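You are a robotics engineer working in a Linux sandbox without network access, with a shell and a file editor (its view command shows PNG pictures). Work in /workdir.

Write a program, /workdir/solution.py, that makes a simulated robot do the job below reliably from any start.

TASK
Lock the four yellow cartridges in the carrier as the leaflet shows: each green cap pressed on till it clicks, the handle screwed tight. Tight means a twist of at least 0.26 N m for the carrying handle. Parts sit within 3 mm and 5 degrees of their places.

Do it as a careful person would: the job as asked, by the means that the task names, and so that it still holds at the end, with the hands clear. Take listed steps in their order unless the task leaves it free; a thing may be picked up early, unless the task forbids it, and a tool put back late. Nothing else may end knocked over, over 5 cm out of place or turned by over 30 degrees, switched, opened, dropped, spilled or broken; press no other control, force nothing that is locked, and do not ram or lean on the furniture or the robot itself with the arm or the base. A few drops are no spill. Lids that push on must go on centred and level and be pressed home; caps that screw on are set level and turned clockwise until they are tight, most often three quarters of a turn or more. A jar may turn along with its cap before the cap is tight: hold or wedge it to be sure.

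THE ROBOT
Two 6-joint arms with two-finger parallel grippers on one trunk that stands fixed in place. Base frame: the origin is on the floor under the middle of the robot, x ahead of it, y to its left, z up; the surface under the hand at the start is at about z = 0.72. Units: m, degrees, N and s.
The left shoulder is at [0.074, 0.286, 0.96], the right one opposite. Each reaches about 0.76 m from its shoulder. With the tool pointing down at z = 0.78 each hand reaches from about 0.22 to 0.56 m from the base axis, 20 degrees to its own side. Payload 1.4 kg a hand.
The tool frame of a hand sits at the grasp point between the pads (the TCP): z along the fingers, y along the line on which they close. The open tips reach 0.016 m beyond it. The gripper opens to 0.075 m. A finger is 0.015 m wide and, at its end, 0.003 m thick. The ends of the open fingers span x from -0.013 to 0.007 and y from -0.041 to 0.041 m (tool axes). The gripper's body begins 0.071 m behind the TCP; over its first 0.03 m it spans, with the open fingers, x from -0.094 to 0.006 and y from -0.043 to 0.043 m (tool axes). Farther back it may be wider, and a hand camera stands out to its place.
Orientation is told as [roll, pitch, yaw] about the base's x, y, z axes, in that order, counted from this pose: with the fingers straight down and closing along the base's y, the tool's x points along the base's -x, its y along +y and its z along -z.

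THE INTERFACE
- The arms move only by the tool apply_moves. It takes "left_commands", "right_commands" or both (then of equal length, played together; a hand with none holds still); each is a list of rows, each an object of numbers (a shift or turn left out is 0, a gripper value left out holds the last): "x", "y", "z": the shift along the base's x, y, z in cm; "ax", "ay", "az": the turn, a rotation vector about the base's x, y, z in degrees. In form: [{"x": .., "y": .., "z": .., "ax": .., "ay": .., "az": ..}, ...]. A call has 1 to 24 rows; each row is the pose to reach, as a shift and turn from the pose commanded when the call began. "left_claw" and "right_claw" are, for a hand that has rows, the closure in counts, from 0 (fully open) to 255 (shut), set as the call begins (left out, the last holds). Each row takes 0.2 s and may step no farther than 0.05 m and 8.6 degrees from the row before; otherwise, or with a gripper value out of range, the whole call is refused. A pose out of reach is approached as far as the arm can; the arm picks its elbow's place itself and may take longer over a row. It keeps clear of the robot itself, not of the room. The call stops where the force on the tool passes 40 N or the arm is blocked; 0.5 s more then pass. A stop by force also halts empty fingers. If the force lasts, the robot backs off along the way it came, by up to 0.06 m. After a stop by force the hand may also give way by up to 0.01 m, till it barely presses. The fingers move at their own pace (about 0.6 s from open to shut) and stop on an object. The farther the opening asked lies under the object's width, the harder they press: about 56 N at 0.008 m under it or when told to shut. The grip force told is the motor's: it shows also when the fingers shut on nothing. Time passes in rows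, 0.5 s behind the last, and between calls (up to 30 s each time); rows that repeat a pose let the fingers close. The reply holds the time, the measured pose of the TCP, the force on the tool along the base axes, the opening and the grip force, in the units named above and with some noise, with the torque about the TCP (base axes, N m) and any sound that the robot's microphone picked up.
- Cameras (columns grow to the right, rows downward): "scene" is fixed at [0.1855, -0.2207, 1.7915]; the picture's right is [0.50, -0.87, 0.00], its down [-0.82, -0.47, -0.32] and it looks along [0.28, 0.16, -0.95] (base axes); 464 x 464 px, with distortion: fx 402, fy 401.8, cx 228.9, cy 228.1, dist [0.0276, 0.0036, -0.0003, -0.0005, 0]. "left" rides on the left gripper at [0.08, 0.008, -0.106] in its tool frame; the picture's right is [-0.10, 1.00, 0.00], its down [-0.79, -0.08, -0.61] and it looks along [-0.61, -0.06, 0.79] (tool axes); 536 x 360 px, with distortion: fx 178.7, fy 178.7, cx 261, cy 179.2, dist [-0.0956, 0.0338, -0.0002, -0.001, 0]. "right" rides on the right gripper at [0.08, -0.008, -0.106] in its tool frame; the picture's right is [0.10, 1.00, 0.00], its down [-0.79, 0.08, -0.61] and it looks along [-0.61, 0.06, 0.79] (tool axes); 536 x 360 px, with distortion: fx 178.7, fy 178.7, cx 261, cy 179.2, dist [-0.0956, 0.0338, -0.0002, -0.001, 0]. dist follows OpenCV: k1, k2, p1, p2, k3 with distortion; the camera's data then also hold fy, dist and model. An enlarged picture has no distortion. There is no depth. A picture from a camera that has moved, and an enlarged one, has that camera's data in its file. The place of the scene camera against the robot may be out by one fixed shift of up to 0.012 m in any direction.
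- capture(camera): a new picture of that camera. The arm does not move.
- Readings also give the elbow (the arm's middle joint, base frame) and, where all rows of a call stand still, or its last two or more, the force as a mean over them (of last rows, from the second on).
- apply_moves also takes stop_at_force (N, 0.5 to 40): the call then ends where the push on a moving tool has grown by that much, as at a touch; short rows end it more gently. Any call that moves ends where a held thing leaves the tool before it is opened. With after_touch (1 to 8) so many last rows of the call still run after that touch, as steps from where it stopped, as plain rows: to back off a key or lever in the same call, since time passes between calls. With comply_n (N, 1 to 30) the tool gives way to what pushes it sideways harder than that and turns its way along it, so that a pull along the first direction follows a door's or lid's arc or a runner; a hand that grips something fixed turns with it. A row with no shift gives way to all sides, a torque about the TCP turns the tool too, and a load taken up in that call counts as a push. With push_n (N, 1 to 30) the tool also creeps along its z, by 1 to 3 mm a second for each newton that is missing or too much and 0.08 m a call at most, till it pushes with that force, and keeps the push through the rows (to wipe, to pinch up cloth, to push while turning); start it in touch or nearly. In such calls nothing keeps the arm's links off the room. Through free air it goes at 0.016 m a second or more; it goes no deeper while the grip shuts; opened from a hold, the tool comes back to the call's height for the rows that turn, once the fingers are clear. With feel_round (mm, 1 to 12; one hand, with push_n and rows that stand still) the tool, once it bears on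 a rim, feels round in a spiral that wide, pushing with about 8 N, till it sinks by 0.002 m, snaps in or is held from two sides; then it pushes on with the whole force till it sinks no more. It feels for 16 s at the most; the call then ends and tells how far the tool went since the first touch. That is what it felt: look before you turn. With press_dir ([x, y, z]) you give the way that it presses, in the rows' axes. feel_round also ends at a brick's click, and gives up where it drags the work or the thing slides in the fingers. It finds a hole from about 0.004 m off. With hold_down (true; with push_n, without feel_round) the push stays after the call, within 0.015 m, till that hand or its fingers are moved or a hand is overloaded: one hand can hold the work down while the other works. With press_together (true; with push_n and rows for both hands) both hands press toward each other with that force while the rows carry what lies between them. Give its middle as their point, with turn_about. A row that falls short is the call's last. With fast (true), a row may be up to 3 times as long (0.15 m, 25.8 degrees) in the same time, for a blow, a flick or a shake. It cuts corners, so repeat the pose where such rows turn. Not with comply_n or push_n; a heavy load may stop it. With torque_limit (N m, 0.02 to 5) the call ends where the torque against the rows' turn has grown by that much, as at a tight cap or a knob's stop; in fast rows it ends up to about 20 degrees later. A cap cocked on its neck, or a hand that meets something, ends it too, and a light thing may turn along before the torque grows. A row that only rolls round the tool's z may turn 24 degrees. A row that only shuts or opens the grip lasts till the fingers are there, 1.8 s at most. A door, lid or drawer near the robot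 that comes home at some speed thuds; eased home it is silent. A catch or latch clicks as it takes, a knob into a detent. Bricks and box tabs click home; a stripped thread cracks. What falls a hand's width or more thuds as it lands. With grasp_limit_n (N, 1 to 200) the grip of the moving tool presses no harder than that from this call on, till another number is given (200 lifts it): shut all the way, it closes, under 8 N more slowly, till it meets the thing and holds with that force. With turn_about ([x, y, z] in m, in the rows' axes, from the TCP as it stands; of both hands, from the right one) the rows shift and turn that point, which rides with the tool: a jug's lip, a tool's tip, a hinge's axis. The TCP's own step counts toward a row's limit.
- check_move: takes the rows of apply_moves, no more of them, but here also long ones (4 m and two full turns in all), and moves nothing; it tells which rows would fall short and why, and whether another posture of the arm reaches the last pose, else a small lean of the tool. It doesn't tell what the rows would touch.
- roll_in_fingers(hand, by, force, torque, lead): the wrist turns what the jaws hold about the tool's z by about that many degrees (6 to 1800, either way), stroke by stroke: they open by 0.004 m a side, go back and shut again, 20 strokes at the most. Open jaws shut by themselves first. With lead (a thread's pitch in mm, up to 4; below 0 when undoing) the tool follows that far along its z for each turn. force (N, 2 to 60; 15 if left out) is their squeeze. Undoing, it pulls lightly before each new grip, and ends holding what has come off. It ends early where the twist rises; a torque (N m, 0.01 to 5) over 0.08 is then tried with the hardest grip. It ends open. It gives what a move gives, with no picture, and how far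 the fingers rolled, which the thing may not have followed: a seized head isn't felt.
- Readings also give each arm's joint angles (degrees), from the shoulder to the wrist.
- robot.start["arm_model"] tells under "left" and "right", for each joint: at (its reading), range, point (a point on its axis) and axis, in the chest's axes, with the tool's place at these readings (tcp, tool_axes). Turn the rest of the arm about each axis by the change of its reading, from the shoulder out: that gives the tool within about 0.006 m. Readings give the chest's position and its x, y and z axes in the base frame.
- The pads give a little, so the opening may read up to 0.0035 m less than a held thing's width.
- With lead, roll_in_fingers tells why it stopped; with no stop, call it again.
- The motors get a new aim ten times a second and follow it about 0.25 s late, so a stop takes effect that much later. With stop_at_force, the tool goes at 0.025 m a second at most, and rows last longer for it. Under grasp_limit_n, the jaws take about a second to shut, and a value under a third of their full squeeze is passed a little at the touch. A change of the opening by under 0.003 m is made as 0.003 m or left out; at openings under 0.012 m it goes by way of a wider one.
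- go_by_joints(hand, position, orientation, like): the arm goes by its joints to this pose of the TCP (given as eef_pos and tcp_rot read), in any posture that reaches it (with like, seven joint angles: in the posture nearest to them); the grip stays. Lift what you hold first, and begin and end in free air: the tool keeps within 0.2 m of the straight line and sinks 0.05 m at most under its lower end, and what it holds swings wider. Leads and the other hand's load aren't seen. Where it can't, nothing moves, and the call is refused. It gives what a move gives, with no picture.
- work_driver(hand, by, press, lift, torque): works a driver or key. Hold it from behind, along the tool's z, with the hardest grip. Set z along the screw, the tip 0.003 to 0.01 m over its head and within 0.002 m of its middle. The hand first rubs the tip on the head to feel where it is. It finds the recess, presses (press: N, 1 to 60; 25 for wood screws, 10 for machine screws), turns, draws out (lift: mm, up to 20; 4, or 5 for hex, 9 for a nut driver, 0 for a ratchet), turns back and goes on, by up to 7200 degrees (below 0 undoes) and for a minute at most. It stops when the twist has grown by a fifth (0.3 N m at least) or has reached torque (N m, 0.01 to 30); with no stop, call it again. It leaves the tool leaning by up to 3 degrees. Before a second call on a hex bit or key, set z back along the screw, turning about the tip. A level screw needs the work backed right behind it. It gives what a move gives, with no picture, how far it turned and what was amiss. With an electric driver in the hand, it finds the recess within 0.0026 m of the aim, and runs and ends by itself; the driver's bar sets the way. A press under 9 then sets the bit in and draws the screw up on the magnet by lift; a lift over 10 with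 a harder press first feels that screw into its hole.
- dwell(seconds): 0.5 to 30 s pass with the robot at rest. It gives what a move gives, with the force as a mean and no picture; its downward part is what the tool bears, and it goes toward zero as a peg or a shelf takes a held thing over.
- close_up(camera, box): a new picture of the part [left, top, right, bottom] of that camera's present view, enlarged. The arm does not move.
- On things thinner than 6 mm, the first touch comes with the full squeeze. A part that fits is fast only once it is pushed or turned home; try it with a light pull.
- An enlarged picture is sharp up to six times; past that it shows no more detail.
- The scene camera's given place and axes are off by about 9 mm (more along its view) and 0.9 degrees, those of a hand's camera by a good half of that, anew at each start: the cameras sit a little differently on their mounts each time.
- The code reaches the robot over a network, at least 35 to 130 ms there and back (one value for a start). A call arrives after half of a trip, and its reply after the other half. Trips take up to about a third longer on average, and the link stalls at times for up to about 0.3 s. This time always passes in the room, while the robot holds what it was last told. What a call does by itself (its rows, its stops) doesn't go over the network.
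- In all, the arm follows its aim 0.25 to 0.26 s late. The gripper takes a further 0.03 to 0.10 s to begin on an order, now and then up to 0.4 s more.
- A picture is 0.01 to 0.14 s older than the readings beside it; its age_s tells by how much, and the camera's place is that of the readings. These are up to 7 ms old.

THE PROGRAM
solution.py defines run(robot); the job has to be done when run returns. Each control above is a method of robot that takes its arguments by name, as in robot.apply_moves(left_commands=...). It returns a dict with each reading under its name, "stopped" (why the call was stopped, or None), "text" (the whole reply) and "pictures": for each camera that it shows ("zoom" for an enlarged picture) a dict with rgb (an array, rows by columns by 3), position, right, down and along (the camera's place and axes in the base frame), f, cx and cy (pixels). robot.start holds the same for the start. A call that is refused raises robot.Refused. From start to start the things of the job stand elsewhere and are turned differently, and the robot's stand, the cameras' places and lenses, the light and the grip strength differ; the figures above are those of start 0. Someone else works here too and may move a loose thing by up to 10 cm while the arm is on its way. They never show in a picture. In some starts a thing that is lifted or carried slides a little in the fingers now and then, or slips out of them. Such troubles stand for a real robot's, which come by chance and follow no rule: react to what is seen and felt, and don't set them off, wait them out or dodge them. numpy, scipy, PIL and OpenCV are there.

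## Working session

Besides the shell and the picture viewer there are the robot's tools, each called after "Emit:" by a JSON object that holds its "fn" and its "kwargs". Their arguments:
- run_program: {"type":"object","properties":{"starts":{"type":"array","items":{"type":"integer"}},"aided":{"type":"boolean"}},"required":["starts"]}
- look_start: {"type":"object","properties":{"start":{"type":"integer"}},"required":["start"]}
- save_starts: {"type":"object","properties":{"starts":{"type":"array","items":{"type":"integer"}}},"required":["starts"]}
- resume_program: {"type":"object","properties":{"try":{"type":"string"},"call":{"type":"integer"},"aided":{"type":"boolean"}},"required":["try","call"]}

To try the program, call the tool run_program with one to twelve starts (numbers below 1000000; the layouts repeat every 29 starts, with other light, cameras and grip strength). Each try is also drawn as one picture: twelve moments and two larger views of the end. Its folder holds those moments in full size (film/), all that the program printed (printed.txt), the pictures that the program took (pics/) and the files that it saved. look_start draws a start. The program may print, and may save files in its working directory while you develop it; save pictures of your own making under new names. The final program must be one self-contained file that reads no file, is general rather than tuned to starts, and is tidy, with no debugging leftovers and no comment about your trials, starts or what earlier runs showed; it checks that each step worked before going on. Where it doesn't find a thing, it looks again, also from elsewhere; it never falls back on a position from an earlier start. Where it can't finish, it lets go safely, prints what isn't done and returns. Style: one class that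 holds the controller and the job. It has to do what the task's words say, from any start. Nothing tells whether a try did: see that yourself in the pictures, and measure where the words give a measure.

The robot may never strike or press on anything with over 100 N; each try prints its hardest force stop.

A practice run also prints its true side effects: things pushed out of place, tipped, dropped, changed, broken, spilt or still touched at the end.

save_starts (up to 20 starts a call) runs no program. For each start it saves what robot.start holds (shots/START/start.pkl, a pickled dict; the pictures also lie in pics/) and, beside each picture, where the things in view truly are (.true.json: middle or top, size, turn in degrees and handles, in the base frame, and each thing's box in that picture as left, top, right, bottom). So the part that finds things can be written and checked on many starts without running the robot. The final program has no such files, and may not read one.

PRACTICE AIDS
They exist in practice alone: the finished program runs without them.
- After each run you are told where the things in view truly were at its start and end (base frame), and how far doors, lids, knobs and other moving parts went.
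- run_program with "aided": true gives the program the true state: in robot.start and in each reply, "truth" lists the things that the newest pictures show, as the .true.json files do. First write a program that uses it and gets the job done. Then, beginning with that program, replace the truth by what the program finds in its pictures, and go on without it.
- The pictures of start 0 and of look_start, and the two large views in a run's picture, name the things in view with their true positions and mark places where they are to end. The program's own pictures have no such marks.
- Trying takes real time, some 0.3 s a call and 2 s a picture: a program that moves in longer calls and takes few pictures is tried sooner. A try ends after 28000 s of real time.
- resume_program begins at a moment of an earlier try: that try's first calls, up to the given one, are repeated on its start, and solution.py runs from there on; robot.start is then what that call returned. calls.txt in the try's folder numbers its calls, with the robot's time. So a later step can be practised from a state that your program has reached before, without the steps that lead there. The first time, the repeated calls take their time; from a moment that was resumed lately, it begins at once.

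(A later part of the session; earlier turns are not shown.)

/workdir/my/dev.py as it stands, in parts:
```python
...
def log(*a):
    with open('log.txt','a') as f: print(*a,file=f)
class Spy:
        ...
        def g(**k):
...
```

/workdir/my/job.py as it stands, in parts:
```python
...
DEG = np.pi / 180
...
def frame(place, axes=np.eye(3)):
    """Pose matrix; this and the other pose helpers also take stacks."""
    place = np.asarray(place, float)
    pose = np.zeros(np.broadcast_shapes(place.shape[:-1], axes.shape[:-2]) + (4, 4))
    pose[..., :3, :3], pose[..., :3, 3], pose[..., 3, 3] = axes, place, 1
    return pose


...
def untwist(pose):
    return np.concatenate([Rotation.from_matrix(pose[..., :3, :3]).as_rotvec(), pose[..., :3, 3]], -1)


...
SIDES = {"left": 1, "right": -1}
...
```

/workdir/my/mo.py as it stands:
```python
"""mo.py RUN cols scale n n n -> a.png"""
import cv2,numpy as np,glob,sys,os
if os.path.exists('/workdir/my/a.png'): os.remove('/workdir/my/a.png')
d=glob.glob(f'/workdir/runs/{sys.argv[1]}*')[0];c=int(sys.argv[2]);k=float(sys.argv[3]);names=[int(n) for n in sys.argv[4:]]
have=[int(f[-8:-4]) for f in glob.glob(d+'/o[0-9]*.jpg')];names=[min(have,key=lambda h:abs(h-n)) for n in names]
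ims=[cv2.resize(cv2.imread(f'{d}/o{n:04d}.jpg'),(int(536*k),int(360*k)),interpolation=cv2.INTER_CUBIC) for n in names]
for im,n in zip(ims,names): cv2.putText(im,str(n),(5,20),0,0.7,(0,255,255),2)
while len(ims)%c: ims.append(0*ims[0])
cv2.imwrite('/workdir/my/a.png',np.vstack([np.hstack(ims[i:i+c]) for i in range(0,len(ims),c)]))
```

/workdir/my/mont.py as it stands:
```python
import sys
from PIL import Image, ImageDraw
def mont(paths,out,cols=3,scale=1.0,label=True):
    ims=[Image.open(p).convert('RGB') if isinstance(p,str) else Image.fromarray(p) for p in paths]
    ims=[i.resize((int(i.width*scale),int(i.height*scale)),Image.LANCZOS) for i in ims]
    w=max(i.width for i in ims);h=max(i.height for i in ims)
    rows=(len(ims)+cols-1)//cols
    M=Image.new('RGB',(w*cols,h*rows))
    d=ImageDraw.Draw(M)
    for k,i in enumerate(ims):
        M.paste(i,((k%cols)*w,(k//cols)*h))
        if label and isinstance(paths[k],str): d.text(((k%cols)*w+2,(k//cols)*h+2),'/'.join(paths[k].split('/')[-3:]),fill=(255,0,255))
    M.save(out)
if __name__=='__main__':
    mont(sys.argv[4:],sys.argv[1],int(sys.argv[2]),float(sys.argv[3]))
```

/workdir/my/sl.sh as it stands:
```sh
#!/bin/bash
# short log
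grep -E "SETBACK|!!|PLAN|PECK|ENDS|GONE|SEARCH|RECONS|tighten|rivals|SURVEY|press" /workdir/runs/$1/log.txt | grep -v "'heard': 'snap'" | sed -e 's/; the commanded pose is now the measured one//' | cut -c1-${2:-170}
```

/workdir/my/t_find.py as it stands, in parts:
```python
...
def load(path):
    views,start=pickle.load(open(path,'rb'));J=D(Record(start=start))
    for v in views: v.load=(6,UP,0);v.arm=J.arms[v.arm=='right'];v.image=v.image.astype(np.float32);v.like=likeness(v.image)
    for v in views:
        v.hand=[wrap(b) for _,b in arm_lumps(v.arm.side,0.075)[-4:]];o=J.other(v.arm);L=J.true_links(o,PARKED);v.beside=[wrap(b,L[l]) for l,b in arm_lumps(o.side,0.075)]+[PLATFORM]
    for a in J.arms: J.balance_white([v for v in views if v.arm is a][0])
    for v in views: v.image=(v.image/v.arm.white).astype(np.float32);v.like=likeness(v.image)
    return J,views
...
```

```bash
cd /workdir/my; for r in 035_start15 035_start0; do echo == $r; ./sl.sh $r 150; done
```

```text
== 035_start15
  #26 t44 rivals handle ['m0.73 f992 ax[ 1. -0.]', 'm0.55 f803 ax[-0.6  0.7]', 'm0.47 f739 ax[-0.3 -0.9]']
SURVEY []
#26 t44 PLAN cartridge at[357.  168.6 820.4] right cost 0.6 w65 tilt 50 -> seat[521.  -26.8 741.8] lean 0
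   #50 t90 press at[-2.7  3.8  1.2] lean[ 0.5 -0.5] F[-5.5 -1.6 -0.8]
   #51 t94 press at[-2.2  2.6  0.7] lean[ 0.6 -0.3] F[-11.5  -2.   -1.5]
#56 t99 PLAN cap at[596.  -74.8 743.5] right cost 6.4 w23 tilt 30 -> stop[340. 160. 735.] lean 0
#83 t141 PLAN cartridge at[554.4 152.8 820.3] left cost 1.0 w65 tilt 50 -> seat[521.4  52.4 741.8] lean 0
   #118 t188 press at[1.3 1.3 3.4] lean[0.1 0.7] F[12.1 -1.2  2.9]
   #119 t192 press at[-0.1 -2.4  2.5] lean[0.1 0.7] F[ 2.9 -0.9  0. ]
#124 t196 PLAN cartridge at[433.9 271.9 820.2] left cost 0.1 w65 tilt 30 -> seat[440.9  53.  741.7] lean 0
   #150 t233 press at[ 0.1 -1.5  3.4] lean[-0.2  0.3] F[-3.   2.   4.4]
   #151 t237 press at[ 0.5 -1.4  3.6] lean[-0.3  0.3] F[-0.6  1.3  2.9]
#156 t241 PLAN cartridge at[593.5 270.9 820.2] left cost 1.6 w65 tilt 60 -> seat[440.9 -27.5 741.9] lean 0
   #183 t286 press at[ 2.4 -0.3  2. ] lean[-0.5 -0.1] F[-3.   2.6  1.2]
   #184 t290 press at[ 3.4 -0.4  2.2] lean[-0.7  0.1] F[-2.1  0.8  0.6]
#189 t294 PLAN yoke plate at[ 510.6 -322.4  754. ] right cost 1.1 w30 tilt 40 -> seat[480.9  13.  914.6] lean 0
#226 t334 PLAN cap at[341.6 162.7 744.2] right cost 1.8 w23 tilt 20 -> seat[440.6 -27.2 923.6] lean 0
   #251 t366 press at[-1.1 -0.8 -0.8] lean[0.2 0.3] F[-10.4  -6.5  -4.7]
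#256 t370 PLAN cap at[467.4 142.1 743.7] left cost 1.9 w23 tilt 20 -> seat[441.5  52.  923.5] lean 0
   #286 t407 press at[ 0.5  0.5 -0.2] lean[ 0.1 -0.2] F[-3.   1.9 -0.8]
#291 t411 PLAN cap at[ 385.7 -207.6  743.8] right cost 2.6 w23 tilt 35 -> seat[520.7 -26.8 923.7] lean 0
   #315 t440 press at[0.4 0.9 0. ] lean[-0.2 -0.3] F[-10.5  -5.7  -4. ]
  #315 t440 PECK aim[0. 0.] touched[0.4 0.9] h0.0
   #327 t455 press at[1.1 0.3 1.2] lean[-0.2 -0. ] F[-10.9  -6.2  -4.6]
  #327 t455 PECK aim[-0.5 -1.2] touched[ 0.4 -1.4] h1.2
   !! #339 {'stopped': 'stopped in row 9 (right hand): the arm was blocked'}
   #339 t468 press at[2.5 2.2 3. ] lean[-1.5  0.2] F[-5.8 -3.3 -1.8]
  #339 t468 PECK aim[-2.  0.] touched[-0.   1.9] h3.0
   !! #343 {'right hand out of reach, approached as far as the arm can': "row 1 (row 1: the arm can't take that pose from this posture; short by 0.0 m
#346 t477 SETBACK the cap didn't stay in its seat
#347 t477 SETBACK no cap can be seen and grasped
  #348 t477 rivals cap ['m0.34 f27 ax[0.3 0.9]', 'm0.36 f9 ax[ 0.3 -0.9]', 'm0.25 f16 ax[-0.8 -0.6]']
  #348 t477 rivals cap ['m0.32 f7 ax[-0.3  0.9]', 'm0.33 f6 ax[-0.3 -0.9]', 'm0.00 f5 ax[ 0.9 -0.5]']
#351 t515 SEARCH lost ['cap']
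#354 t518 SEARCH lost ['cap']
#356 t521 SEARCH lost ['cap']
#358 t523 SEARCH lost ['cap']
#360 t527 SEARCH lost []
#360 t527 SETBACK no cap can be seen and grasped
#363 t560 SEARCH lost ['cap']
  #366 t566 rivals cap ['m0.32 f29 ax[0.3 0.9]', 'm0.24 f29 ax[-0.3 -0.9]', 'm0.39 f44 ax[-0.8  0.6]']
  #366 t566 rivals cap ['m0.12 f-41 ax[0.5 0.9]', 'm0.06 f-61 ax[-0.5 -0.9]', 'm0.32 f-52 ax[-0.6  0.8]']
  #366 t566 rivals cap ['m0.19 f9 ax[0.3 0.9]', 'm0.14 f9 ax[-0.3 -0.9]', 'm0.23 f24 ax[-0.8  0.6]']
#366 t566 SEARCH lost ['cap']
  #369 t573 rivals cap ['m0.19 f11 ax[0.3 0.9]', 'm0.21 f30 ax[ 0.3 -0.9]', 'm0.23 f24 ax[-0.8  0.6]']
#369 t573 SEARCH lost ['cap']
  #372 t579 rivals cap ['m0.24 f20 ax[ 0.3 -0.9]', 'm0.29 f28 ax[0.3 0.9]', 'm0.24 f21 ax[-0.8 -0.6]']
  #372 t579 rivals cap ['m0.24 f20 ax[ 0.3 -0.9]', 'm0.29 f28 ax[0.3 0.9]', 'm0.24 f21 ax[-0.8 -0.6]']
  #372 t579 rivals cap ['m0.19 f-35 ax[0.3 0.9]', 'm0.14 f-32 ax[-0.3 -0.9]', 'm0.21 f-26 ax[-0.8  0.6]']
#372 t579 SEARCH lost ['cap']
#374 t583 SEARCH lost []
#374 t583 SETBACK no cap can be seen and grasped
#375 t583 SETBACK no cap can be seen and grasped
#376 t583 SETBACK no cap can be seen and grasped
== 035_start0
  #26 t43 rivals cartridge ['m0.88 f5593 ax[ 1. -0.]', 'm0.86 f5609 ax[-1.  0.]']
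  #26 t43 rivals handle ['m0.78 f647 ax[-1.  0.]', 'm0.56 f483 ax[0.5 0.8]', 'm0.58 f499 ax[ 0.5 -0.8]']
SURVEY []
  #30 t60 ENDS votes -0.34 axis[-1. -0.] err[-28.9   2.6  -0.9] true[271.  247.  -76.5] tilt 90.1/90 yaw 90.0
  #33 t62 ENDS votes -0.38 axis[-1. -0.] err[-29.1   2.5  -0.8] true[271.  247.  -76.5] tilt 90.1/90 yaw 90.0
  #36 t66 ENDS votes 0.27 axis[-1. -0.] err[-28.9   2.7  -0.9] true[271.  247.  -76.5] tilt 90.2/90 yaw 90.0
#36 t66 PLAN cartridge at[397.1 364.4 820.2] left cost 0.5 w65 tilt 50 -> seat[500.    3.  741.9] lean 0
   #68 t109 press at[-0.9 -0.7  2. ] lean[ 0.3 -0.2] F[-5.8  1.9  1.4]
   #69 t113 press at[0.1 0.5 2.2] lean[ 0.  -0.4] F[-7.7  2.  -0.3]
#74 t118 PLAN cartridge at[327.5 146.3 820.2] right cost 0.5 w65 tilt 50 -> seat[501.1 -76.2 742. ] lean 0
   #103 t159 press at[1.4 5.9 3. ] lean[-0.3 -1.2] F[-9.9 -0.4 -0.3]
   #104 t163 press at[1.  6.  3.3] lean[-0.1 -1. ] F[-4.6 -0.9 -0.4]
#109 t167 PLAN cartridge at[544.5 338.6 820.4] left cost 0.1 w65 tilt 30 -> seat[421.    2.1 742. ] lean 0
  #145 t221 PECK aim[0. 0.] touched[ 0.9 -1.5] h22.9
   #155 t240 press at[-2.   2.5 10.1] lean[0.1 0.2] F[-5.5  4.4  2.7]
   #156 t244 press at[-2.   3.1  2.4] lean[ 0.4 -0.1] F[-4.1  2.4 -0.1]
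   #157 t248 press at[-1.   2.1  2.6] lean[0.1 0.1] F[-4.5  5.2 -1.1]
#162 t252 PLAN cartridge at[713.2 212.2 752.4] left cost 4.2 w65 tilt 50 -> seat[421.5 -77.  742.2] lean 0
  #174 t265 RECONSIDERED cartridge 0.37->0.79 err[-28.    2.1  -2.2] true[269.  247.  -47.5] tilt 87.6/90 yaw 90.0
  #193 t306 PECK aim[0. 0.] touched[ 5.5 -1.4] h28.4
  #209 t337 PECK aim[0. 0.] touched[ 2.2 -0.5] h28.0
  #227 t370 PECK aim[0. 0.] touched[ 5.  -1.7] h27.9
  #244 t403 PECK aim[0. 0.] touched[ 0.4 -0.8] h28.6
  #247 t405 RECONSIDERED cartridge 0.56->0.92 err[ 3.8  2.2 25.7] true[-51.  -45.   13.5] tilt 6.5/178 yaw -36.0
  #263 t436 PECK aim[0. 0.] touched[ 5.8 -0.1] h27.5
  #279 t468 PECK aim[0. 0.] touched[2. 2.] h28.4
#282 t470 SETBACK the cartridge doesn't go into its seat
   !! #295 {'heard': 'thud'}
  #305 t528 rivals cartridge ['m0.87 f957 ax[ 0.3 -0.9]', 'm0.83 f973 ax[-0.3  0.9]']
#305 t528 SEARCH lost []
  #308 t532 ENDS votes 0.33 axis[-0.3  1. ] err[-0.7  2.4 -0.9] true[ -1.  227.  -61.5] tilt 90.1/90 yaw -162.0
  #311 t537 ENDS votes -0.25 axis[-0.3  1. ] err[-0.6  1.9 -1.1] true[ -1.  227.  -61.5] tilt 90.1/90 yaw -162.0
  #314 t542 ENDS votes 0.51 axis[-0.3  1. ] err[-1.   1.8 -1.3] true[ -1.  227.  -61.5] tilt 90.2/90 yaw -162.0
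#314 t542 PLAN cartridge at[461.5 180.8 767.8] left cost 3.4 w65 tilt 50 -> seat[420.9 -79.4 742.4] lean 0
   #351 t605 press at[ 0.2  2.2 11.2] lean[-0.7 -1. ] F[-1.9  0.7  2.6]
   #352 t609 press at[0.7 1.6 6.3] lean[-0.5 -0.8] F[  1.3 -12.3  -1.2]
   #353 t613 press at[0.5 1.5 2.7] lean[ 0.3 -0.1] F[  1.2 -10.5  -0.6]
   #354 t617 press at[-1.   0.6  1.7] lean[0.3 0. ] F[-3.6 11.3  2. ]
#359 t621 PLAN yoke plate at[ 492.7 -372.5  754.6] right cost 0.9 w30 tilt 30 -> seat[461.2 -37.7 915.1] lean 0
#400 t666 PLAN cap at[ 475.3 -236.8  744.1] right cost 1.8 w23 tilt 20 -> seat[420.8 -78.3 924.1] lean 0
   #425 t697 press at[-1.7  0.2 -0.2] lean[0.3 0. ] F[ 0.1 -0.7  0. ]
  #425 t697 PECK aim[0. 0.] touched[-1.7  0.2] h-0.2
   #436 t711 press at[-1.1  0.7 -0.7] lean[ 0.4 -0.3] F[-6.  -3.5 -3.9]
#441 t714 PLAN cap at[ 339.1 -228.5  743.9] right cost 2.0 w23 tilt 25 -> seat[420.9   1.6 924. ] lean 0
   #466 t745 press at[0.8 0.2 0.1] lean[-0.2 -0. ] F[-2.6 -2.6 -2.2]
#471 t748 PLAN cap at[ 600.7 -325.   744.7] right cost 2.2 w23 tilt 30 -> seat[501.5 -78.4 924.2] lean 0
   #498 t779 press at[0.2 0.2 0.3] lean[-0.1  0.5] F[8.3 2.4 4.4]
#503 t782 PLAN cap at[ 448.2 -154.8  743.9] right cost 3.1 w23 tilt 40 -> seat[501.    1.6 924.1] lean 0
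   #533 t815 press at[0.7 0.9 0.8] lean[-0.  -0.6] F[-4.9 -3.7 -1.8]
#538 t819 PLAN handle at[ 546.  -245.4  747.2] right cost 5.9 w58 tilt 70 -> seat[462.1 -38.8 946.2] lean 0
   !! #687 {'stopped': 'stopped in row 14 (left hand): the torque grew by the amount asked'}
   !! #689 {'stopped': 'stopped in row 9 (left hand): the torque grew by the amount asked'}
  #689 t1081 tighten w57.1 T0.04 F[0.0, 0.2, -0.6] stopped in row 9 (left hand): the torque grew by the amount  err[-0.1  0.2 -0.2] true[  0.    0.  2
```

```bash
cd /workdir/my; python3 mo.py 035_start0 3 1 30 33 36 308 311 314; grep "ringed" /workdir/runs/035_start0/log.txt | head -30
```

```text
     ringed seen 0.82 px/mm 1.5 q [0.006, 0.011, 0.021, 0.034, 0.07]
     ringed seen 0.88 px/mm 1.7 q [0.008, 0.013, 0.034, 0.071, 0.126]
     ringed seen 0.84 px/mm 1.6 q [0.042, 0.085, 0.163, 0.268, 0.392]
     ringed seen 0.04 px/mm 1.3 q [0.041, 0.044, 0.047, 0.082, 0.116]
     ringed seen 0.73 px/mm 1.4 q [0.062, 0.093, 0.147, 0.24, 0.34]
     ringed seen 0.17 px/mm 1.4 q [0.106, 0.136, 0.18, 0.296, 0.386]
     ringed seen 0.73 px/mm 1.5 q [0.039, 0.069, 0.115, 0.199, 0.327]
     ringed seen 0.17 px/mm 1.6 q [0.09, 0.144, 0.183, 0.219, 0.284]
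     ringed seen 0.83 px/mm 1.7 q [0.056, 0.101, 0.216, 0.385, 0.646]
     ringed seen 0.79 px/mm 1.8 q [0.065, 0.111, 0.196, 0.304, 0.568]
     ringed seen 0.85 px/mm 2.5 q [0.009, 0.02, 0.037, 0.079, 0.144]
     ringed seen 0.87 px/mm 3.4 q [0.007, 0.015, 0.03, 0.074, 0.182]
     ringed seen 0.88 px/mm 2.6 q [0.007, 0.016, 0.03, 0.056, 0.1]
     ringed seen 0.76 px/mm 1.3 q [0.009, 0.036, 0.083, 0.163, 0.319]
     ringed seen 0.08 px/mm 1.0 q [0.012, 0.029, 0.055, 0.103, 0.143]
     ringed seen 0.08 px/mm 1.5 q [0.012, 0.029, 0.102, 0.146, 0.166]
     ringed seen 0.75 px/mm 1.9 q [0.044, 0.078, 0.146, 0.238, 0.333]
     ringed seen 0.89 px/mm 1.8 q [0.057, 0.117, 0.186, 0.271, 0.381]
     ringed seen 0.84 px/mm 2.5 q [0.045, 0.071, 0.151, 0.303, 0.42]
     ringed seen 0.83 px/mm 3.3 q [0.031, 0.076, 0.154, 0.251, 0.368]
```

View /workdir/my/a.png

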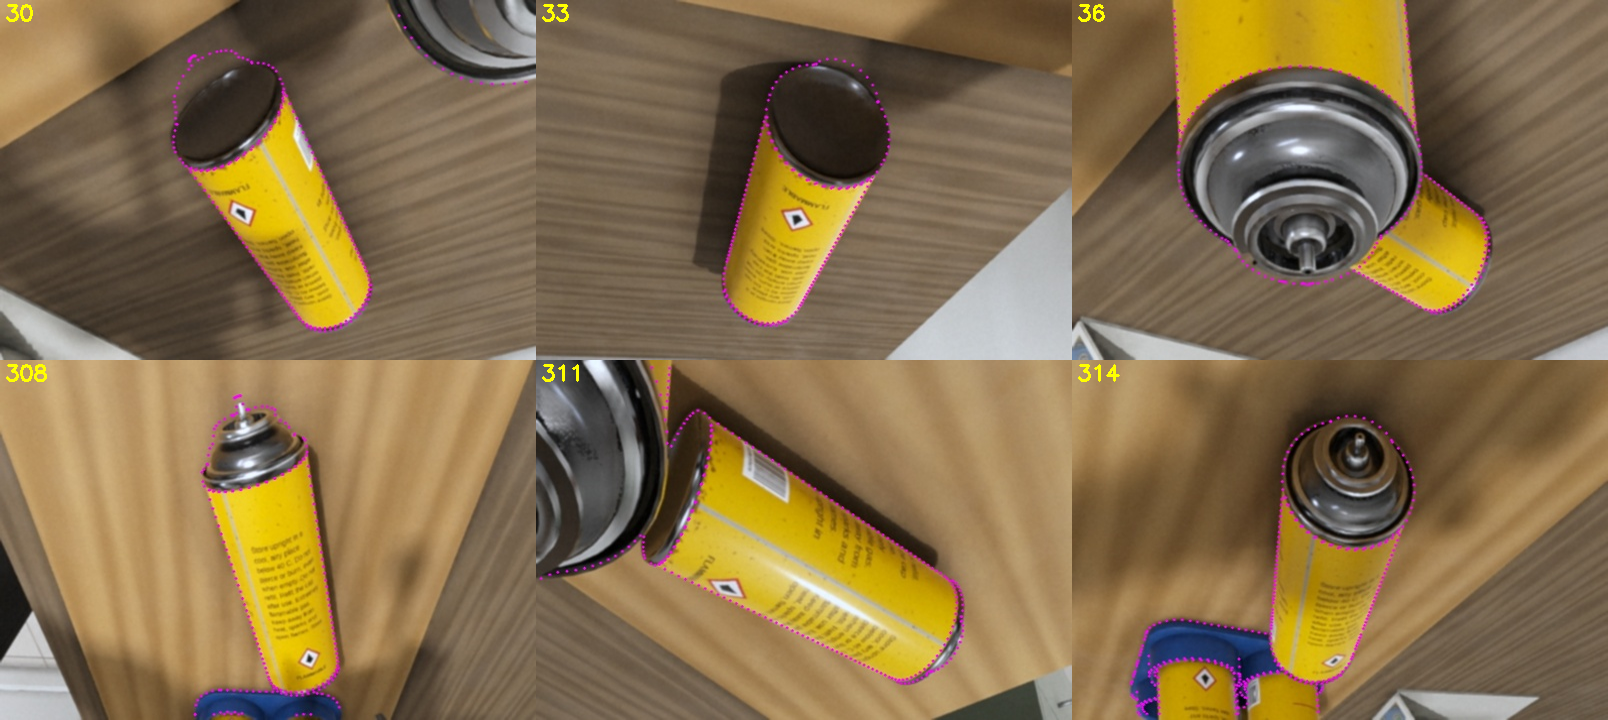

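```bash
cd /workdir/my; cat lg.py; cat t_cap.py; sed -n '/^#291/,/^#347/p' /workdir/runs/035_start15/log.txt | cut -c1-200
```

```text
"""lg.py RUN a b name : calls a..b with true pose of nearest thing of that name to the moving hand"""
import pickle,sys,numpy as np
np.set_printoptions(precision=1,suppress=True,linewidth=220)
L=pickle.load(open(f'/workdir/runs/{sys.argv[1]}/log.pkl','rb'));a,b=int(sys.argv[2]),int(sys.argv[3]);nm=sys.argv[4]
off=int(sys.argv[5]) if len(sys.argv)>5 else 0
h='right';base=None
for i,(n,k,o) in enumerate(L,1+off):
    for s in('left','right'):
        if s+'_commands' in k: h=s
    T=o.get('truth') or []
    for t in T:
        if t['name']=='carrier base': base=t
    if not a<=i<=b: continue
    p=np.array(o.get(h+'_eef_pos',[0,0,0]));c=[t for t in T if nm in t['name']]
    t=min(c,key=lambda t:np.linalg.norm(p-t['centre'])) if c else None
    rows=k.get(h+'_commands');last=np.array([rows[-1].get(x,0) for x in('x','y','z','ax','ay','az')]) if rows else ''
    print(i,n[:6],h[0],len(rows) if rows else '',last,k.get(h+'_claw',''),'eef',p*1000,'rot',o.get(h+'_tcp_rot'),'w',o.get(h+'_width'),'F',o.get(h+'_ft_force'),'' if t is None else f"T{(np.array(t['centre'])-base['centre'])*1000+[0,0,108]} {t['tilt']} {t['yaw']}",(o.get('stopped') or '')[:50],o.get('heard') or '')
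import pickle,sys,numpy as np,re
np.set_printoptions(precision=1,suppress=True,linewidth=220)
for run in sys.argv[1:]:
    L=pickle.load(open(f'/workdir/runs/{run}/log.pkl','rb'));txt=open(f'/workdir/runs/{run}/log.txt').read()
    i0=int(re.search(r'#(\d+) t\d+ SEATED yoke',txt).group(1))
    calls=[int(x) for x in re.findall(r'#(\d+) t\d+ (?:press|sunk)',txt) if int(x)>i0]
    last=0
    for i in calls:
        n,k,o=L[i-1];h='left' if 'left_commands' in k else 'right';T=o['truth'];p=np.array(o[h+'_eef_pos'])
        caps=[t for t in T if 'cap' in t['name']];cans=[t for t in T if 'gas' in t['name']]
        if not caps or not cans: continue
        c=min(caps,key=lambda t:np.linalg.norm(p-t['centre']));g=min(cans,key=lambda t:np.linalg.norm(np.array(c['centre'])-t['centre']))
        if i>last+1: print()
        last=i
        print(run,i,h[0],(np.array(c['centre'])-g['centre'])*1000,c['tilt'],'can',np.array(g['centre'])*1000,g['tilt'],'F',o[h+'_ft_force'],o.get('heard') or '',(o.get('stopped') or '')[:30])
print(c,g)
#291 t411 SEATED cap err[-0.3 -0.2 -0.1] true[-40.  40. 189.] tilt 0.1/0 yaw -176.0
saved at0291 cpu 59
#291 t411 PLAN cap at[ 385.7 -207.6  743.8] right cost 2.6 w23 tilt 35 -> seat[520.7 -26.8 923.7] lean 0
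  #296 t419 look cap m0.95 p0.92 err[ 0.1 -0.9  0.1] true[ -95. -220.    0.] tilt 0.0/0 yaw 81.0
  #302 t423 look cap m1.00 p0.91 err[-0.7 -1.2  0.1] true[ -95. -220.    0.] tilt 0.0/0 yaw 81.0
  #304 t426 at grasp miss[-0.6  0.3  0.6]
  #308 t428 look cap m0.97 p0.93 err[-1.1 -0.9  0.7] true[ -96. -220.   36.] tilt 0.4/1 yaw 81.0 hand[ 6.8 -0.3 21.7]
  #311 t432 look cap m0.69 p0.93 err[-0.8 -1.   1.1] true[ 41. -43. 222.] tilt 1.0/3 yaw 109.0 hand[ 7.1 -0.1 21.8]
   #314 t436 sink at[-0.2  0.4  2.4] lean[0.4 0.3] F[3.3 1.1 0. ]
   #314 t436 sunk at[-0.2  0.4  2.4] lean[0.4 0.3] F[3.3 1.1 0. ]
   #315 t440 press at[0.4 0.9 0. ] lean[-0.2 -0.3] F[-10.5  -5.7  -4. ]
  #315 t440 PECK aim[0. 0.] touched[0.4 0.9] h0.0
   #321 t447 sink at[-0.4 -0.3  7.8] lean[0.  0.1] F[2.7 1.4 1.1]
   #322 t448 sink at[-1.1 -0.4  2.5] lean[-0.2 -0. ] F[3.7 2.3 1.7]
   #326 t451 sunk at[-0.6 -0.4  5. ] lean[0.  0.1] F[-14.2  -6.1  -4.5]
   #327 t455 press at[1.1 0.3 1.2] lean[-0.2 -0. ] F[-10.9  -6.2  -4.6]
  #327 t455 PECK aim[-0.5 -1.2] touched[ 0.4 -1.4] h1.2
   #333 t462 sink at[-0.4  0.7  9.3] lean[-0.2 -0.2] F[ 0.7 -0.8 -1.8]
   #334 t463 sink at[-0.7  0.1  2.5] lean[-0.2 -0.2] F[3.3 1.4 0.9]
   #338 t466 sunk at[-0.2 -0.9  5.2] lean[-0.2  0.1] F[-1.8 -0.9 -0.7]
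   !! #339 {'stopped': 'stopped in row 9 (right hand): the arm was blocked; the commanded pose is now the measured one'}
   #339 t468 press at[2.5 2.2 3. ] lean[-1.5  0.2] F[-5.8 -3.3 -1.8]
  #339 t468 PECK aim[-2.  0.] touched[-0.   1.9] h3.0
   !! #343 {'right hand out of reach, approached as far as the arm can': "row 1 (row 1: the arm can't take that pose from this posture; short by 0.0 m and 4.0 degrees)"}
  #346 t477 look cap m0.02 p0.10 err[ 22.6 -66.2   2.1] true[ 17.  26. 187.] tilt 0.1/169 yaw -50.0
#346 t477 SETBACK the cap didn't stay in its seat
  #347 t477 look
#347 t477 SETBACK no cap can be seen and grasped
```

```bash
cd /workdir/my; python3 lg.py 035_start15 311 344 cap | cut -c1-230; python3 t_cap.py 035_start0 035_start13 035_start14 035_start15 | grep -v '^$' | cut -c5-150
```

```text
311 close_ r    eef [0 0 0] rot None w None F None T[192.  48.  -6.] 180 99.0  
312 apply_ r 5 [ 0.   0.5 -1.7 -0.7  0.7  0.9]  eef [537.  -14.1 980.9] rot [-0.7, -39.7, 45.6] w 0.0211 F [-3.0, -2.7, -1.0] T[ 40. -39. 216.] 2 110.0  
313 apply_ r 1 [ 0.1 -0.  -0.3 -0.1  0.  -0. ]  eef [537.9 -13.9 975.9] rot [-0.8, -39.3, 45.9] w 0.0211 F [-2.7, -1.0, -1.3] T[ 41. -39. 211.] 2 110.0  
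314 apply_ r 3 [-0.  -0.  -0.7  0.3 -0.2 -0.3]  eef [537.9 -13.5 964.5] rot [-0.6, -39.1, 45.8] w 0.0211 F [3.3, 1.1, 0.0] T[ 41. -38. 199.] 2 110.0  
315 apply_ r 17 [-0.  -0.  -0.7 -0.   0.1 -0. ]  eef [538.2 -13.2 962.3] rot [-0.6, -39.9, 45.8] w 0.0211 F [-10.5, -5.7, -4.0] T[ 41. -38. 198.] 1 110.0  
316 apply_ r 5 [ 0.1  0.   2.4  0.3 -0.2  0.3]  eef [538.7 -15.4 986.2] rot [-0.7, -40.1, 45.9] w 0.0211 F [-13.2, -7.0, -5.2] T[ 41. -38. 221.] 1 111.0  
317 apply_ r 2 [-0.2 -0.1 -0.7 -0.4  0.3 -0.4]  eef [536.1 -13.9 976.2] rot [-0.6, -39.2, 45.9] w 0.0211 F [1.5, 0.9, 0.8] T[ 38. -39. 211.] 1 111.0  
318 apply_ r 1 [ 0.1 -0.2  0.1  0.1 -0.3 -0.3]  eef [537.8 -15.3 974.6] rot [-0.7, -39.3, 45.6] w 0.0207 F [-2.6, -0.5, -1.3] T[ 39. -39. 209.] 1 110.0  
319 apply_ r 1 [-0.1 -0.1  0.2  0.1 -0.2 -0. ]  eef [537.4 -14.8 974.9] rot [-0.8, -39.3, 45.6] w 0.0207 F [1.8, 1.2, 0.1] T[ 39. -39. 210.] 1 110.0  
320 apply_ r 1 [-0.  -0.1  0.2  0.2 -0.1  0. ]  eef [537.  -15.3 976.4] rot [-0.7, -39.5, 45.6] w 0.0207 F [3.2, 1.5, 1.1] T[ 39. -39. 211.] 1 111.0  
321 apply_ r 3 [ 0.  -0.1 -0.7  0.  -0.  -0.1]  eef [536.9 -16.1 970.1] rot [-0.7, -39.5, 45.6] w 0.0207 F [2.7, 1.4, 1.1] T[ 38. -39. 205.] 1 111.0  
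322 apply_ r 3 [ 0.   0.  -0.6 -0.   0.  -0. ]  eef [536.2 -16.1 964.8] rot [-0.8, -39.7, 45.6] w 0.0207 F [3.7, 2.3, 1.7] T[ 38. -39. 199.] 1 111.0  
323 apply_ r 1 [-0.  -0.   0.3  0.  -0.  -0. ]  eef [535.4 -16.5 964.9] rot [-0.7, -39.5, 45.6] w 0.0207 F [-1.2, -0.9, -0.6] T[ 37. -40. 200.] 1 111.0  
324 apply_ r 1 [ 0.1  0.1  0.1  0.  -0.1 -0. ]  eef [537.5 -15.9 970.7] rot [-0.9, -40.1, 45.7] w 0.0207 F [-3.0, -0.5, -1.2] T[ 39. -39. 206.] 1 111.0  
325 apply_ r 1 [-0.   0.  -0.4 -0.2  0.4 -0. ]  eef [537.7 -15.7 969.5] rot [-0.8, -40.1, 45.3] w 0.0207 F [-2.4, -0.7, -0.1] T[ 40. -39. 205.] 1 110.0  
326 apply_ r 1 [-0.  -0.  -0.3 -0.3  0.3  0.2]  eef [536.7 -16.2 967.3] rot [-0.7, -39.5, 45.5] w 0.0207 F [-14.2, -6.1, -4.5] T[ 39. -39. 203.] 1 110.0  
327 apply_ r 17 [ 0.   0.  -0.5 -0.  -0.   0. ]  eef [538.3 -15.5 963.5] rot [-0.8, -39.7, 45.6] w 0.0211 F [-10.9, -6.2, -4.6] T[ 41. -39. 199.] 1 111.0  
328 apply_ r 5 [ 0.1 -0.   2.4  0.1 -0.2 -0. ]  eef [539.1 -16.4 985.2] rot [-0.9, -39.6, 45.6] w 0.0211 F [-3.0, -1.3, -1.4] T[ 41. -39. 221.] 1 111.0  
329 apply_ r 2 [-0.4  0.2 -0.6  0.1  0.1  0.1]  eef [535.5 -15.7 971.5] rot [-0.4, -38.4, 45.5] w 0.0211 F [6.3, 3.2, 0.9] T[ 38. -41. 206.] 1 111.0  
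330 apply_ r 1 [-0.   0.1  0.5  0.5 -0.8 -0.1]  eef [535.6 -15.6 976.9] rot [-0.7, -39.5, 45.6] w 0.0211 F [-6.6, -4.0, -4.2] T[ 38. -40. 212.] 1 111.0  
331 apply_ r 1 [-0.   0.1  0.   0.  -0.  -0. ]  eef [534.6 -14.2 977.6] rot [-0.8, -39.5, 45.7] w 0.0211 F [2.9, 0.6, -0.2] T[ 38. -39. 212.] 1 111.0  
332 apply_ r 1 [ 0.1 -0.  -0.   0.1  0.  -0.1]  eef [535.7 -14.2 978.8] rot [-0.8, -39.8, 45.8] w 0.0211 F [-2.3, -0.6, -1.7] T[ 39. -39. 214.] 1 111.0  
333 apply_ r 3 [-0.  -0.  -0.7 -0.1  0.2 -0.2]  eef [534.9 -13.9 971.7] rot [-0.6, -39.8, 45.2] w 0.0207 F [0.7, -0.8, -1.8] T[ 38. -39. 206.] 1 111.0  
334 apply_ r 3 [ 0.   0.  -0.7  0.   0.  -0. ]  eef [534.6 -14.3 964.9] rot [-0.6, -39.8, 45.2] w 0.0207 F [3.3, 1.4, 0.9] T[ 37. -39. 200.] 1 111.0  
335 apply_ r 1 [-0.  -0.   0.1  0.  -0.  -0.1]  eef [534.4 -14.2 964.8] rot [-0.6, -39.8, 45.3] w 0.0207 F [-0.5, 0.1, -0.5] T[ 37. -39. 200.] 1 111.0  
336 apply_ r 1 [ 0.1 -0.   0.1 -0.2  0.1  0.1]  eef [536.1 -13.5 972.3] rot [-0.7, -40.2, 45.3] w 0.0207 F [4.1, 1.7, 0.7] T[ 39. -38. 207.] 1 111.0  
337 apply_ r 1 [-0.1 -0.1 -0.5 -0.4  0.4  0.2]  eef [534.4 -13.7 967.9] rot [-0.6, -39.6, 45.3] w 0.0207 F [-2.0, -2.3, 0.5] T[ 37. -39. 204.] 1 111.0  
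338 apply_ r 1 [ 0.1 -0.1 -0.1 -0.1 -0.   0.1]  eef [535.2 -15.4 967.6] rot [-0.9, -39.6, 45.8] w 0.0207 F [-1.8, -0.9, -0.7] T[ 38. -39. 204.] 1 111.0  
339 apply_ r 17 [-0.   0.1 -0.6  0.   0.2 -0.1]  eef [537.2 -12.2 965.7] rot [-2.3, -40.5, 47.1] w 0.0207 F [-5.8, -3.3, -1.8] T[ 41. -37. 202.] 4 112.0 stopped in row 9 (right hand): the arm was blocked 
340 apply_ r 5 [ 0.  -0.   2.  -0.  -0.1 -0.1]  eef [532.  -15.8 966.8] rot [-1.1, -37.3, 46.3] w 0.0211 F [-3.6, -2.4, -2.3] T[ 34. -41. 203.] 1 112.0  
341 apply_ r 9 [ 0.  -0.   1.2 -0.   0.  -0. ]  eef [530.6 -17.8 972.6] rot [-1.0, -36.2, 46.0] w 0.0211 F [-7.5, -3.5, -3.8] T[ 32. -43. 209.] 1 112.0  
342 apply_ r 3 [-0.7 -0.5 -2.6 -2.4  3.8 -0.3]  eef [529.6 -19.5 971.1] rot [-0.8, -35.7, 45.8] w 0.0211 F [9.8, 4.7, 8.1] T[ 30. -44. 208.] 1 112.0  
343 apply_ r 1 [0. 0. 0. 0. 0. 0.] 129 eef [530.6 -18.1 973.1] rot [-1.1, -36.2, 46.0] w 0.0371 F [1.6, 0.2, 0.9] T[-40. -40. 198.] 0 -5.0  
344 apply_ r 5 [-2.  -2.3  4.5 -0.4  0.5 -0.1]  eef [503.  -43.9 992. ] rot [-0.7, -34.9, 45.4] w 0.0371 F [7.8, 4.6, 2.5] T[-40. -40. 198.] 0 -5.0  
start0 424 r [ 0.  0. 99.] 2 can [415. -71. 839.] 0 F [0.0, 0.8, 0.0]  
start0 425 r [-2. -2. 95.] 0 can [415. -70. 838.] 0 F [0.1, -0.7, 0.0]  
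start0 435 r [ 1.  0. 99.] 1 can [415. -71. 838.] 0 F [-1.5, -0.9, -1.1]  
start0 436 r [ 0.  1. 95.] 0 can [415. -71. 838.] 0 F [-6.0, -3.5, -3.9] snap 
start0 465 r [ 0.  0. 97.] 1 can [415.  10. 839.] 0 F [4.0, 2.9, 2.3]  
start0 466 r [ 0.  0. 95.] 0 can [415.  10. 838.] 0 F [-2.6, -2.6, -2.2] snap 
start0 497 r [-1.  1. 99.] 1 can [496. -71. 838.] 0 F [1.1, -0.2, 1.8]  
start0 498 r [ 0.  0. 95.] 0 can [496. -71. 838.] 0 F [8.3, 2.4, 4.4] snap 
start0 532 r [-1.  0. 98.] 1 can [496.  10. 839.] 0 F [-7.6, -4.4, -3.3]  
start0 533 r [ 0.  0. 95.] 0 can [496.  10. 838.] 0 F [-4.9, -3.7, -1.8] snap 
start0 564 r [ 0.  0. 95.] 0 can [415.  10. 838.] 0 F [0.7, -2.2, 2.0]  
start13 300 r [ 0.  0. 96.] 2 can [366. -20. 839.] 0 F [0.0, 0.1, -1.4]  
start13 301 r [ 0. -1. 95.] 1 can [365. -20. 838.] 0 F [9.0, 5.8, 3.2] snap 
start13 331 r [ 0.  0. 99.] 1 can [364.  60. 838.] 0 F [-0.6, -0.8, -1.4]  
start13 332 r [ 0.  0. 94.] 1 can [364.  59. 839.] 0 F [-6.3, -8.5, -4.9] snap 
start13 365 l [ -1.  -2. 100.] 2 can [446.  61. 839.] 1 F [-2.5, 2.2, -1.8]  
start13 366 l [-4. -1. 95.] 1 can [446.  60. 838.] 0 F [-9.3, 5.6, -2.7]  
start13 375 l [ 0.  1. 97.] 1 can [446.  60. 839.] 0 F [1.9, -0.6, 0.0]  
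start13 376 l [ 0.  0. 95.] 2 can [446.  60. 838.] 0 F [-6.5, 2.8, -6.0] snap 
start13 411 r [ 1.  3. 98.] 1 can [446. -21. 838.] 0 F [3.5, 2.2, 0.7]  
start13 412 r [-1.  0. 94.] 0 can [446. -20. 839.] 0 F [-5.4, -4.0, -3.4] snap 
start13 443 r [ 0.  0. 95.] 0 can [446. -20. 838.] 0 F [-0.1, 0.1, -0.5]  
start14 234 r [ 0.  0. 99.] 1 can [ 315. -120.  838.] 0 F [5.7, 3.6, 1.1]  
start14 235 r [ 0.  0. 95.] 0 can [ 315. -121.  838.] 0 F [-1.0, -1.1, -1.3] snap 
start14 269 r [  0.   1. 100.] 0 can [315. -41. 838.] 0 F [-1.7, -2.3, -1.3]  
start14 270 r [ 0.  0. 94.] 0 can [315. -40. 839.] 0 F [-4.6, -6.0, -5.1] snap 
start14 300 r [-1.  0. 98.] 1 can [ 396. -120.  838.] 0 F [-1.1, -0.8, -1.2]  
start14 301 r [ 0.  0. 94.] 0 can [ 396. -120.  839.] 0 F [1.2, 0.3, 0.0] snap 
start14 338 r [  0.   0. 100.] 2 can [395. -40. 839.] 0 F [0.2, 0.3, -4.1]  
start14 339 r [-1.  0. 94.] 1 can [396. -40. 839.] 0 F [1.9, 2.9, -0.3] snap 
start14 365 l [ 0.  0. 95.] 0 can [396. -40. 838.] 0 F [0.0, 0.6, 1.8]  
start14 395 l [ 0.  0. 95.] 0 can [315. -41. 838.] 0 F [2.6, -4.3, -1.1]  
start14 397 l [ 0.  0. 95.] 0 can [315. -41. 838.] 0 F [1.1, -1.9, 1.4]  
start15 250 r [  2.   0. 103.] 3 can [466. -20. 839.] 0 F [7.2, 5.3, 3.0]  
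start15 251 r [ 0.  0. 95.] 0 can [465. -20. 838.] 0 F [-10.4, -6.5, -4.7] snap 
start15 285 l [ -1.  -1. 100.] 1 can [465.  59. 838.] 0 F [-1.2, 1.4, 0.1]  
start15 286 l [ 0.  0. 95.] 0 can [465.  60. 838.] 0 F [-3.0, 1.9, -0.8] snap 
start15 314 r [ 1.  3. 96.] 2 can [545. -21. 838.] 0 F [3.3, 1.1, 0.0]  
start15 315 r [ 1.  3. 95.] 1 can [545. -21. 838.] 0 F [-10.5, -5.7, -4.0]  
start15 326 r [ -1.   2. 100.] 1 can [545. -21. 838.] 0 F [-14.2, -6.1, -4.5]  
start15 327 r [ 0.  1. 96.] 1 can [546. -20. 838.] 0 F [-10.9, -6.2, -4.6]  
start15 338 r [ -3.   1. 101.] 1 can [546. -20. 838.] 0 F [-1.8, -0.9, -0.7]  
start15 339 r [ 0.  3. 99.] 4 can [546. -20. 838.] 0 F [-5.8, -3.3, -1.8]  stopped in row 9 (right hand):
me': 'green stem cap', 'centre': [0.546, -0.017, 0.937], 'size': [0.025, 0.025, 0.018], 'yaw': 112.0, 'tilt': 4, 'foot_top_z': [0.927, 0.947]} {'n
```

```bash
cd /workdir/my; cat > t_order.py <<'E'
from dev import *
run=sys.argv[1];L=pickle.load(open(f'/workdir/runs/{run}/log.pkl','rb'));s=pickle.load(open(f'/workdir/shots/{run.split("start")[1]}/start.pkl','rb'))
def rd(r,n): return frame(r[n+'_eef_pos'],Rotation.from_euler("xyz",r[n+"_tcp_rot"],degrees=True).as_matrix())
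order={n:rd(s,n) for n in SIDES};a,b,st=map(int,sys.argv[2:5])
for i,(n,k,o) in enumerate(L,1):
    for h in SIDES:
        if h+'_commands' in k:
            row=k[h+'_commands'][-1];g=lambda *x:np.array([row.get(y,0) for y in x])
            order[h]=frame(order[h][:3,3]+g('x','y','z')/100,Rotation.from_rotvec(g('ax','ay','az')*DEG).as_matrix()@order[h][:3,:3])
            if o['stopped']: order[h]=rd(o,h)
            r=rd(o,h)
            if a<=i<=b and i%st==0 or o['stopped']: print(i,h[0],r[:3,3]*1000,'order-reading',(order[h]-r)[:3,3]*1000,untwist(order[h]@inv(r))[:3]/DEG,(o['stopped'] or '')[:40])
E
python3 t_order.py 035_start15 1 310 9; python3 t_order.py 035_start15 328 350 1
```

```text
27 r [341.9 134.5 946. ] order-reading [-1.8  0.9  3.1] [ 0.4 -0.5  0.2] 
36 r [369.1 191.  899.5] order-reading [ 0.2  1.1 -2.6] [-0.2  0.2 -0.1] 
45 r [550.  -21.4 916.7] order-reading [ 2.4  6.1 18.5] [ 2.5 -2.3  0.6] 
54 r [539.8 -80.7 933.2] order-reading [ 0.4 -1.3  3.2] [ 0.2 -0.2  0.2] 
63 r [609.8 -72.8 790.2] order-reading [-1.8  0.5 -3.4] [-0.3  0.5  0.2] 
72 r [353.5 187.4 821. ] order-reading [-1.5 -1.6 -4.6] [-0.5  0.3 -0.3] 
81 r [336.4 156.4 818.4] order-reading [0.  0.1 2.8] [0.1 0.  0. ] 
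90 l [554.9 164.6 892.9] order-reading [ 1.9  1.2 -0.2] [ 0.1 -0.2  0.1] 
99 l [581.8 162.6 872.6] order-reading [-1.3  0.5 -3.8] [-0.1  0.6 -0. ] 
108 l [556.   66.  908.5] order-reading [ 5.3 -3.8 20.7] [-2.3 -2.4 -0.7] 
117 l [548.9  62.4 891.8] order-reading [ -5.5   5.3 -17.2] [2.7 2.1 0.2] 
135 l [458.4 277.7 883.7] order-reading [ 1.9 -0.6 -0.6] [-0.2  0.2 -0.2] 
144 l [458.9  67.8 913.4] order-reading [11.3 -6.1 13.6] [-1.8 -3.2 -0.1] 
153 l [466.2  60.5 889.9] order-reading [-1.1 -0.2 -3.6] [ 0.3  0.4 -0.1] 
180 l [465.7 -22.7 895.2] order-reading [12.8 -0.6 16.1] [-3.5 -2.9  2.2] 
216 r [497.3  31.4 974.2] order-reading [2.8 0.5 9. ] [ 1.1 -1.2  0. ] 
234 r [353.6 188.4 775.7] order-reading [ 0.  -0.9 -2.6] [-0.1  0.2 -0.2] 
243 r [460.9 -11.1 973.6] order-reading [ 0.7 -2.   2. ] [ 0.2 -0.3 -0.3] 
252 r [459.5 -11.6 958.5] order-reading [ 0.2 -2.1 -3.8] [-0.4  0.1 -0.3] 
279 l [463.2  61.5 963. ] order-reading [ 0.4 -0.5  3.6] [-0.2 -0.6 -0. ] 
288 l [464.2  62.9 948.5] order-reading [ 0.2 -0.6 -2.3] [ 0.2  0.4 -0.3] 
297 r [ 386.8 -199.1  786.1] order-reading [ 0.8  0.6 -0.9] [ 0.2 -0.1  0.3] 
306 r [ 400.9 -196.4  807.1] order-reading [ 2.  -1.   2.4] [ 0.  -0.4 -0.2] 
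339 r [537.2 -12.2 965.7] order-reading [0. 0. 0.] [ 0. -0.  0.] stopped in row 9 (right hand): the arm w
328 r [539.1 -16.4 985.2] order-reading [-0.1  0.2 -2.6] [-0.2  0.2  0.1] 
329 r [535.5 -15.7 971.5] order-reading [-0.3  1.2  5.2] [ 0.5 -0.8 -0. ] 
330 r [535.6 -15.6 976.9] order-reading [-0.7  1.9  4.4] [ 0.4 -0.6 -0.1] 
331 r [534.6 -14.2 977.6] order-reading [0.  1.2 4. ] [ 0.5 -0.6 -0.1] 
332 r [535.7 -14.2 978.8] order-reading [-0.5  0.9  2.5] [ 0.3 -0.4 -0.3] 
333 r [534.9 -13.9 971.7] order-reading [-0.1  0.3  2.5] [ 0.1 -0.3 -0. ] 
334 r [534.6 -14.3 964.9] order-reading [0.3 0.8 2.2] [ 0.1 -0.3 -0. ] 
335 r [534.4 -14.2 964.8] order-reading [0.3 0.7 3.7] [ 0.1 -0.3 -0.2] 
336 r [536.1 -13.5 972.3] order-reading [-0.7 -0.2 -2.6] [-0.3  0.1  0. ] 
337 r [534.4 -13.7 967.9] order-reading [ 0.3 -0.8 -3. ] [-0.3 -0.   0.2] 
338 r [535.2 -15.4 967.6] order-reading [ 0.3  0.3 -4. ] [-0.2  0.1 -0. ] 
339 r [537.2 -12.2 965.7] order-reading [0. 0. 0.] [ 0. -0.  0.] stopped in row 9 (right hand): the arm w
340 r [532.  -15.8 966.8] order-reading [ 5.7  3.4 18.7] [ 1.7 -3.  -0.1] 
341 r [530.6 -17.8 972.6] order-reading [ 7.1  5.2 24.9] [ 2.4 -3.8  0.2] 
342 r [529.6 -19.5 971.1] order-reading [ 1.4  1.8 -0. ] [ 0.2 -0.5 -0. ] 
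343 r [530.6 -18.1 973.1] order-reading [ 0.4  0.4 -2. ] [-0.  0. -0.] 
344 r [503.  -43.9 992. ] order-reading [ 7.8  3.5 24.4] [ 0.3 -0.7  0.2] 
349 r [ 276.1 -304.1 1051.5] order-reading [ 6.8  3.9 21. ] [-0.6 -0.5 -0.5] 
350 l [596.4 533.7 964.1] order-reading [ 0.5  2.2 -2.6] [-0.3 -0.1 -0.1] 
```

```bash
cd /workdir/my; cat > t_block.py <<'E'
from dev import *
import glob
out=[]
for f in sorted(glob.glob('/workdir/runs/03[235]*/log.pkl')):
    L=pickle.load(open(f,'rb'))
    for i,(n,k,o) in enumerate(L,1):
        for h in SIDES:
            R=k.get(h+'_commands')
            if not R: continue
            A=np.array([[r.get(x,0) for x in('x','y','z','ax','ay','az')] for r in R]);d=norm(A[:,:3],axis=1)*10;a=norm(A[:,3:],axis=1)
            st=o['stopped'] or ''
            if len(R)==17 and d[-1]<0.5*d.max() or 'blocked' in st or 'force' in st: out.append((d.max(),a.max(),f[14:26],i,len(R),st[:90]))
for x in sorted(out)[-42:]: print('%.0f mm %.1f deg'%x[:2],*x[2:])
E
python3 t_block.py
```

```text
89 mm 16.8 deg 033_start4/l 402 17 
90 mm 17.5 deg 033_start3/l 159 17 
90 mm 16.8 deg 035_start0/l 156 17 
92 mm 22.2 deg 033_start3/l 213 17 
98 mm 16.8 deg 035_start0/l 69 17 
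99 mm 18.9 deg 035_start0/l 436 17 
100 mm 20.3 deg 033_start4/l 296 17 
100 mm 18.4 deg 035_start15/ 286 17 
101 mm 19.2 deg 035_start13/ 332 17 
102 mm 18.3 deg 033_start4/l 72 17 
102 mm 23.3 deg 033_start4/l 196 17 
103 mm 20.2 deg 035_start0/l 466 17 
105 mm 19.0 deg 035_start0/l 352 17 
106 mm 18.5 deg 035_start15/ 119 17 
109 mm 20.9 deg 035_start13/ 366 17 
109 mm 21.3 deg 033_start4/l 371 17 
114 mm 22.0 deg 035_start13/ 412 17 
114 mm 22.4 deg 033_start3/l 402 17 
115 mm 20.9 deg 035_start15/ 184 17 
118 mm 23.4 deg 035_start13/ 376 17 
120 mm 21.6 deg 035_start15/ 51 17 
122 mm 23.0 deg 035_start0/l 157 17 
126 mm 24.2 deg 035_start0/l 498 17 
127 mm 23.9 deg 035_start15/ 251 17 
130 mm 25.2 deg 033_start3/l 414 17 
132 mm 25.0 deg 035_start13/ 215 17 
134 mm 25.4 deg 033_start4/l 433 17 
136 mm 27.8 deg 033_start4/l 297 17 
138 mm 26.4 deg 033_start3/l 369 17 
140 mm 27.7 deg 033_start3/l 425 17 
143 mm 25.9 deg 035_start0/l 353 17 
154 mm 28.6 deg 035_start0/l 533 17 
159 mm 31.9 deg 035_start14/ 339 17 
171 mm 31.4 deg 033_start4/l 465 17 
172 mm 35.1 deg 033_start4/l 298 17 
174 mm 32.1 deg 035_start15/ 315 17 
177 mm 34.0 deg 035_start13/ 216 17 
179 mm 32.6 deg 035_start0/l 354 17 
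190 mm 36.1 deg 035_start15/ 327 17 
207 mm 42.3 deg 033_start4/l 299 17 stopped in row 8 (left hand): the force on the tool passed its limit at 60 N (the readings
209 mm 40.2 deg 035_start15/ 339 17 stopped in row 9 (right hand): the arm was blocked; the commanded pose is now the measured
214 mm 41.5 deg 033_start4/l 300 17 stopped in row 8 (left hand): the force on the tool passed its limit at 40 N (the readings
```

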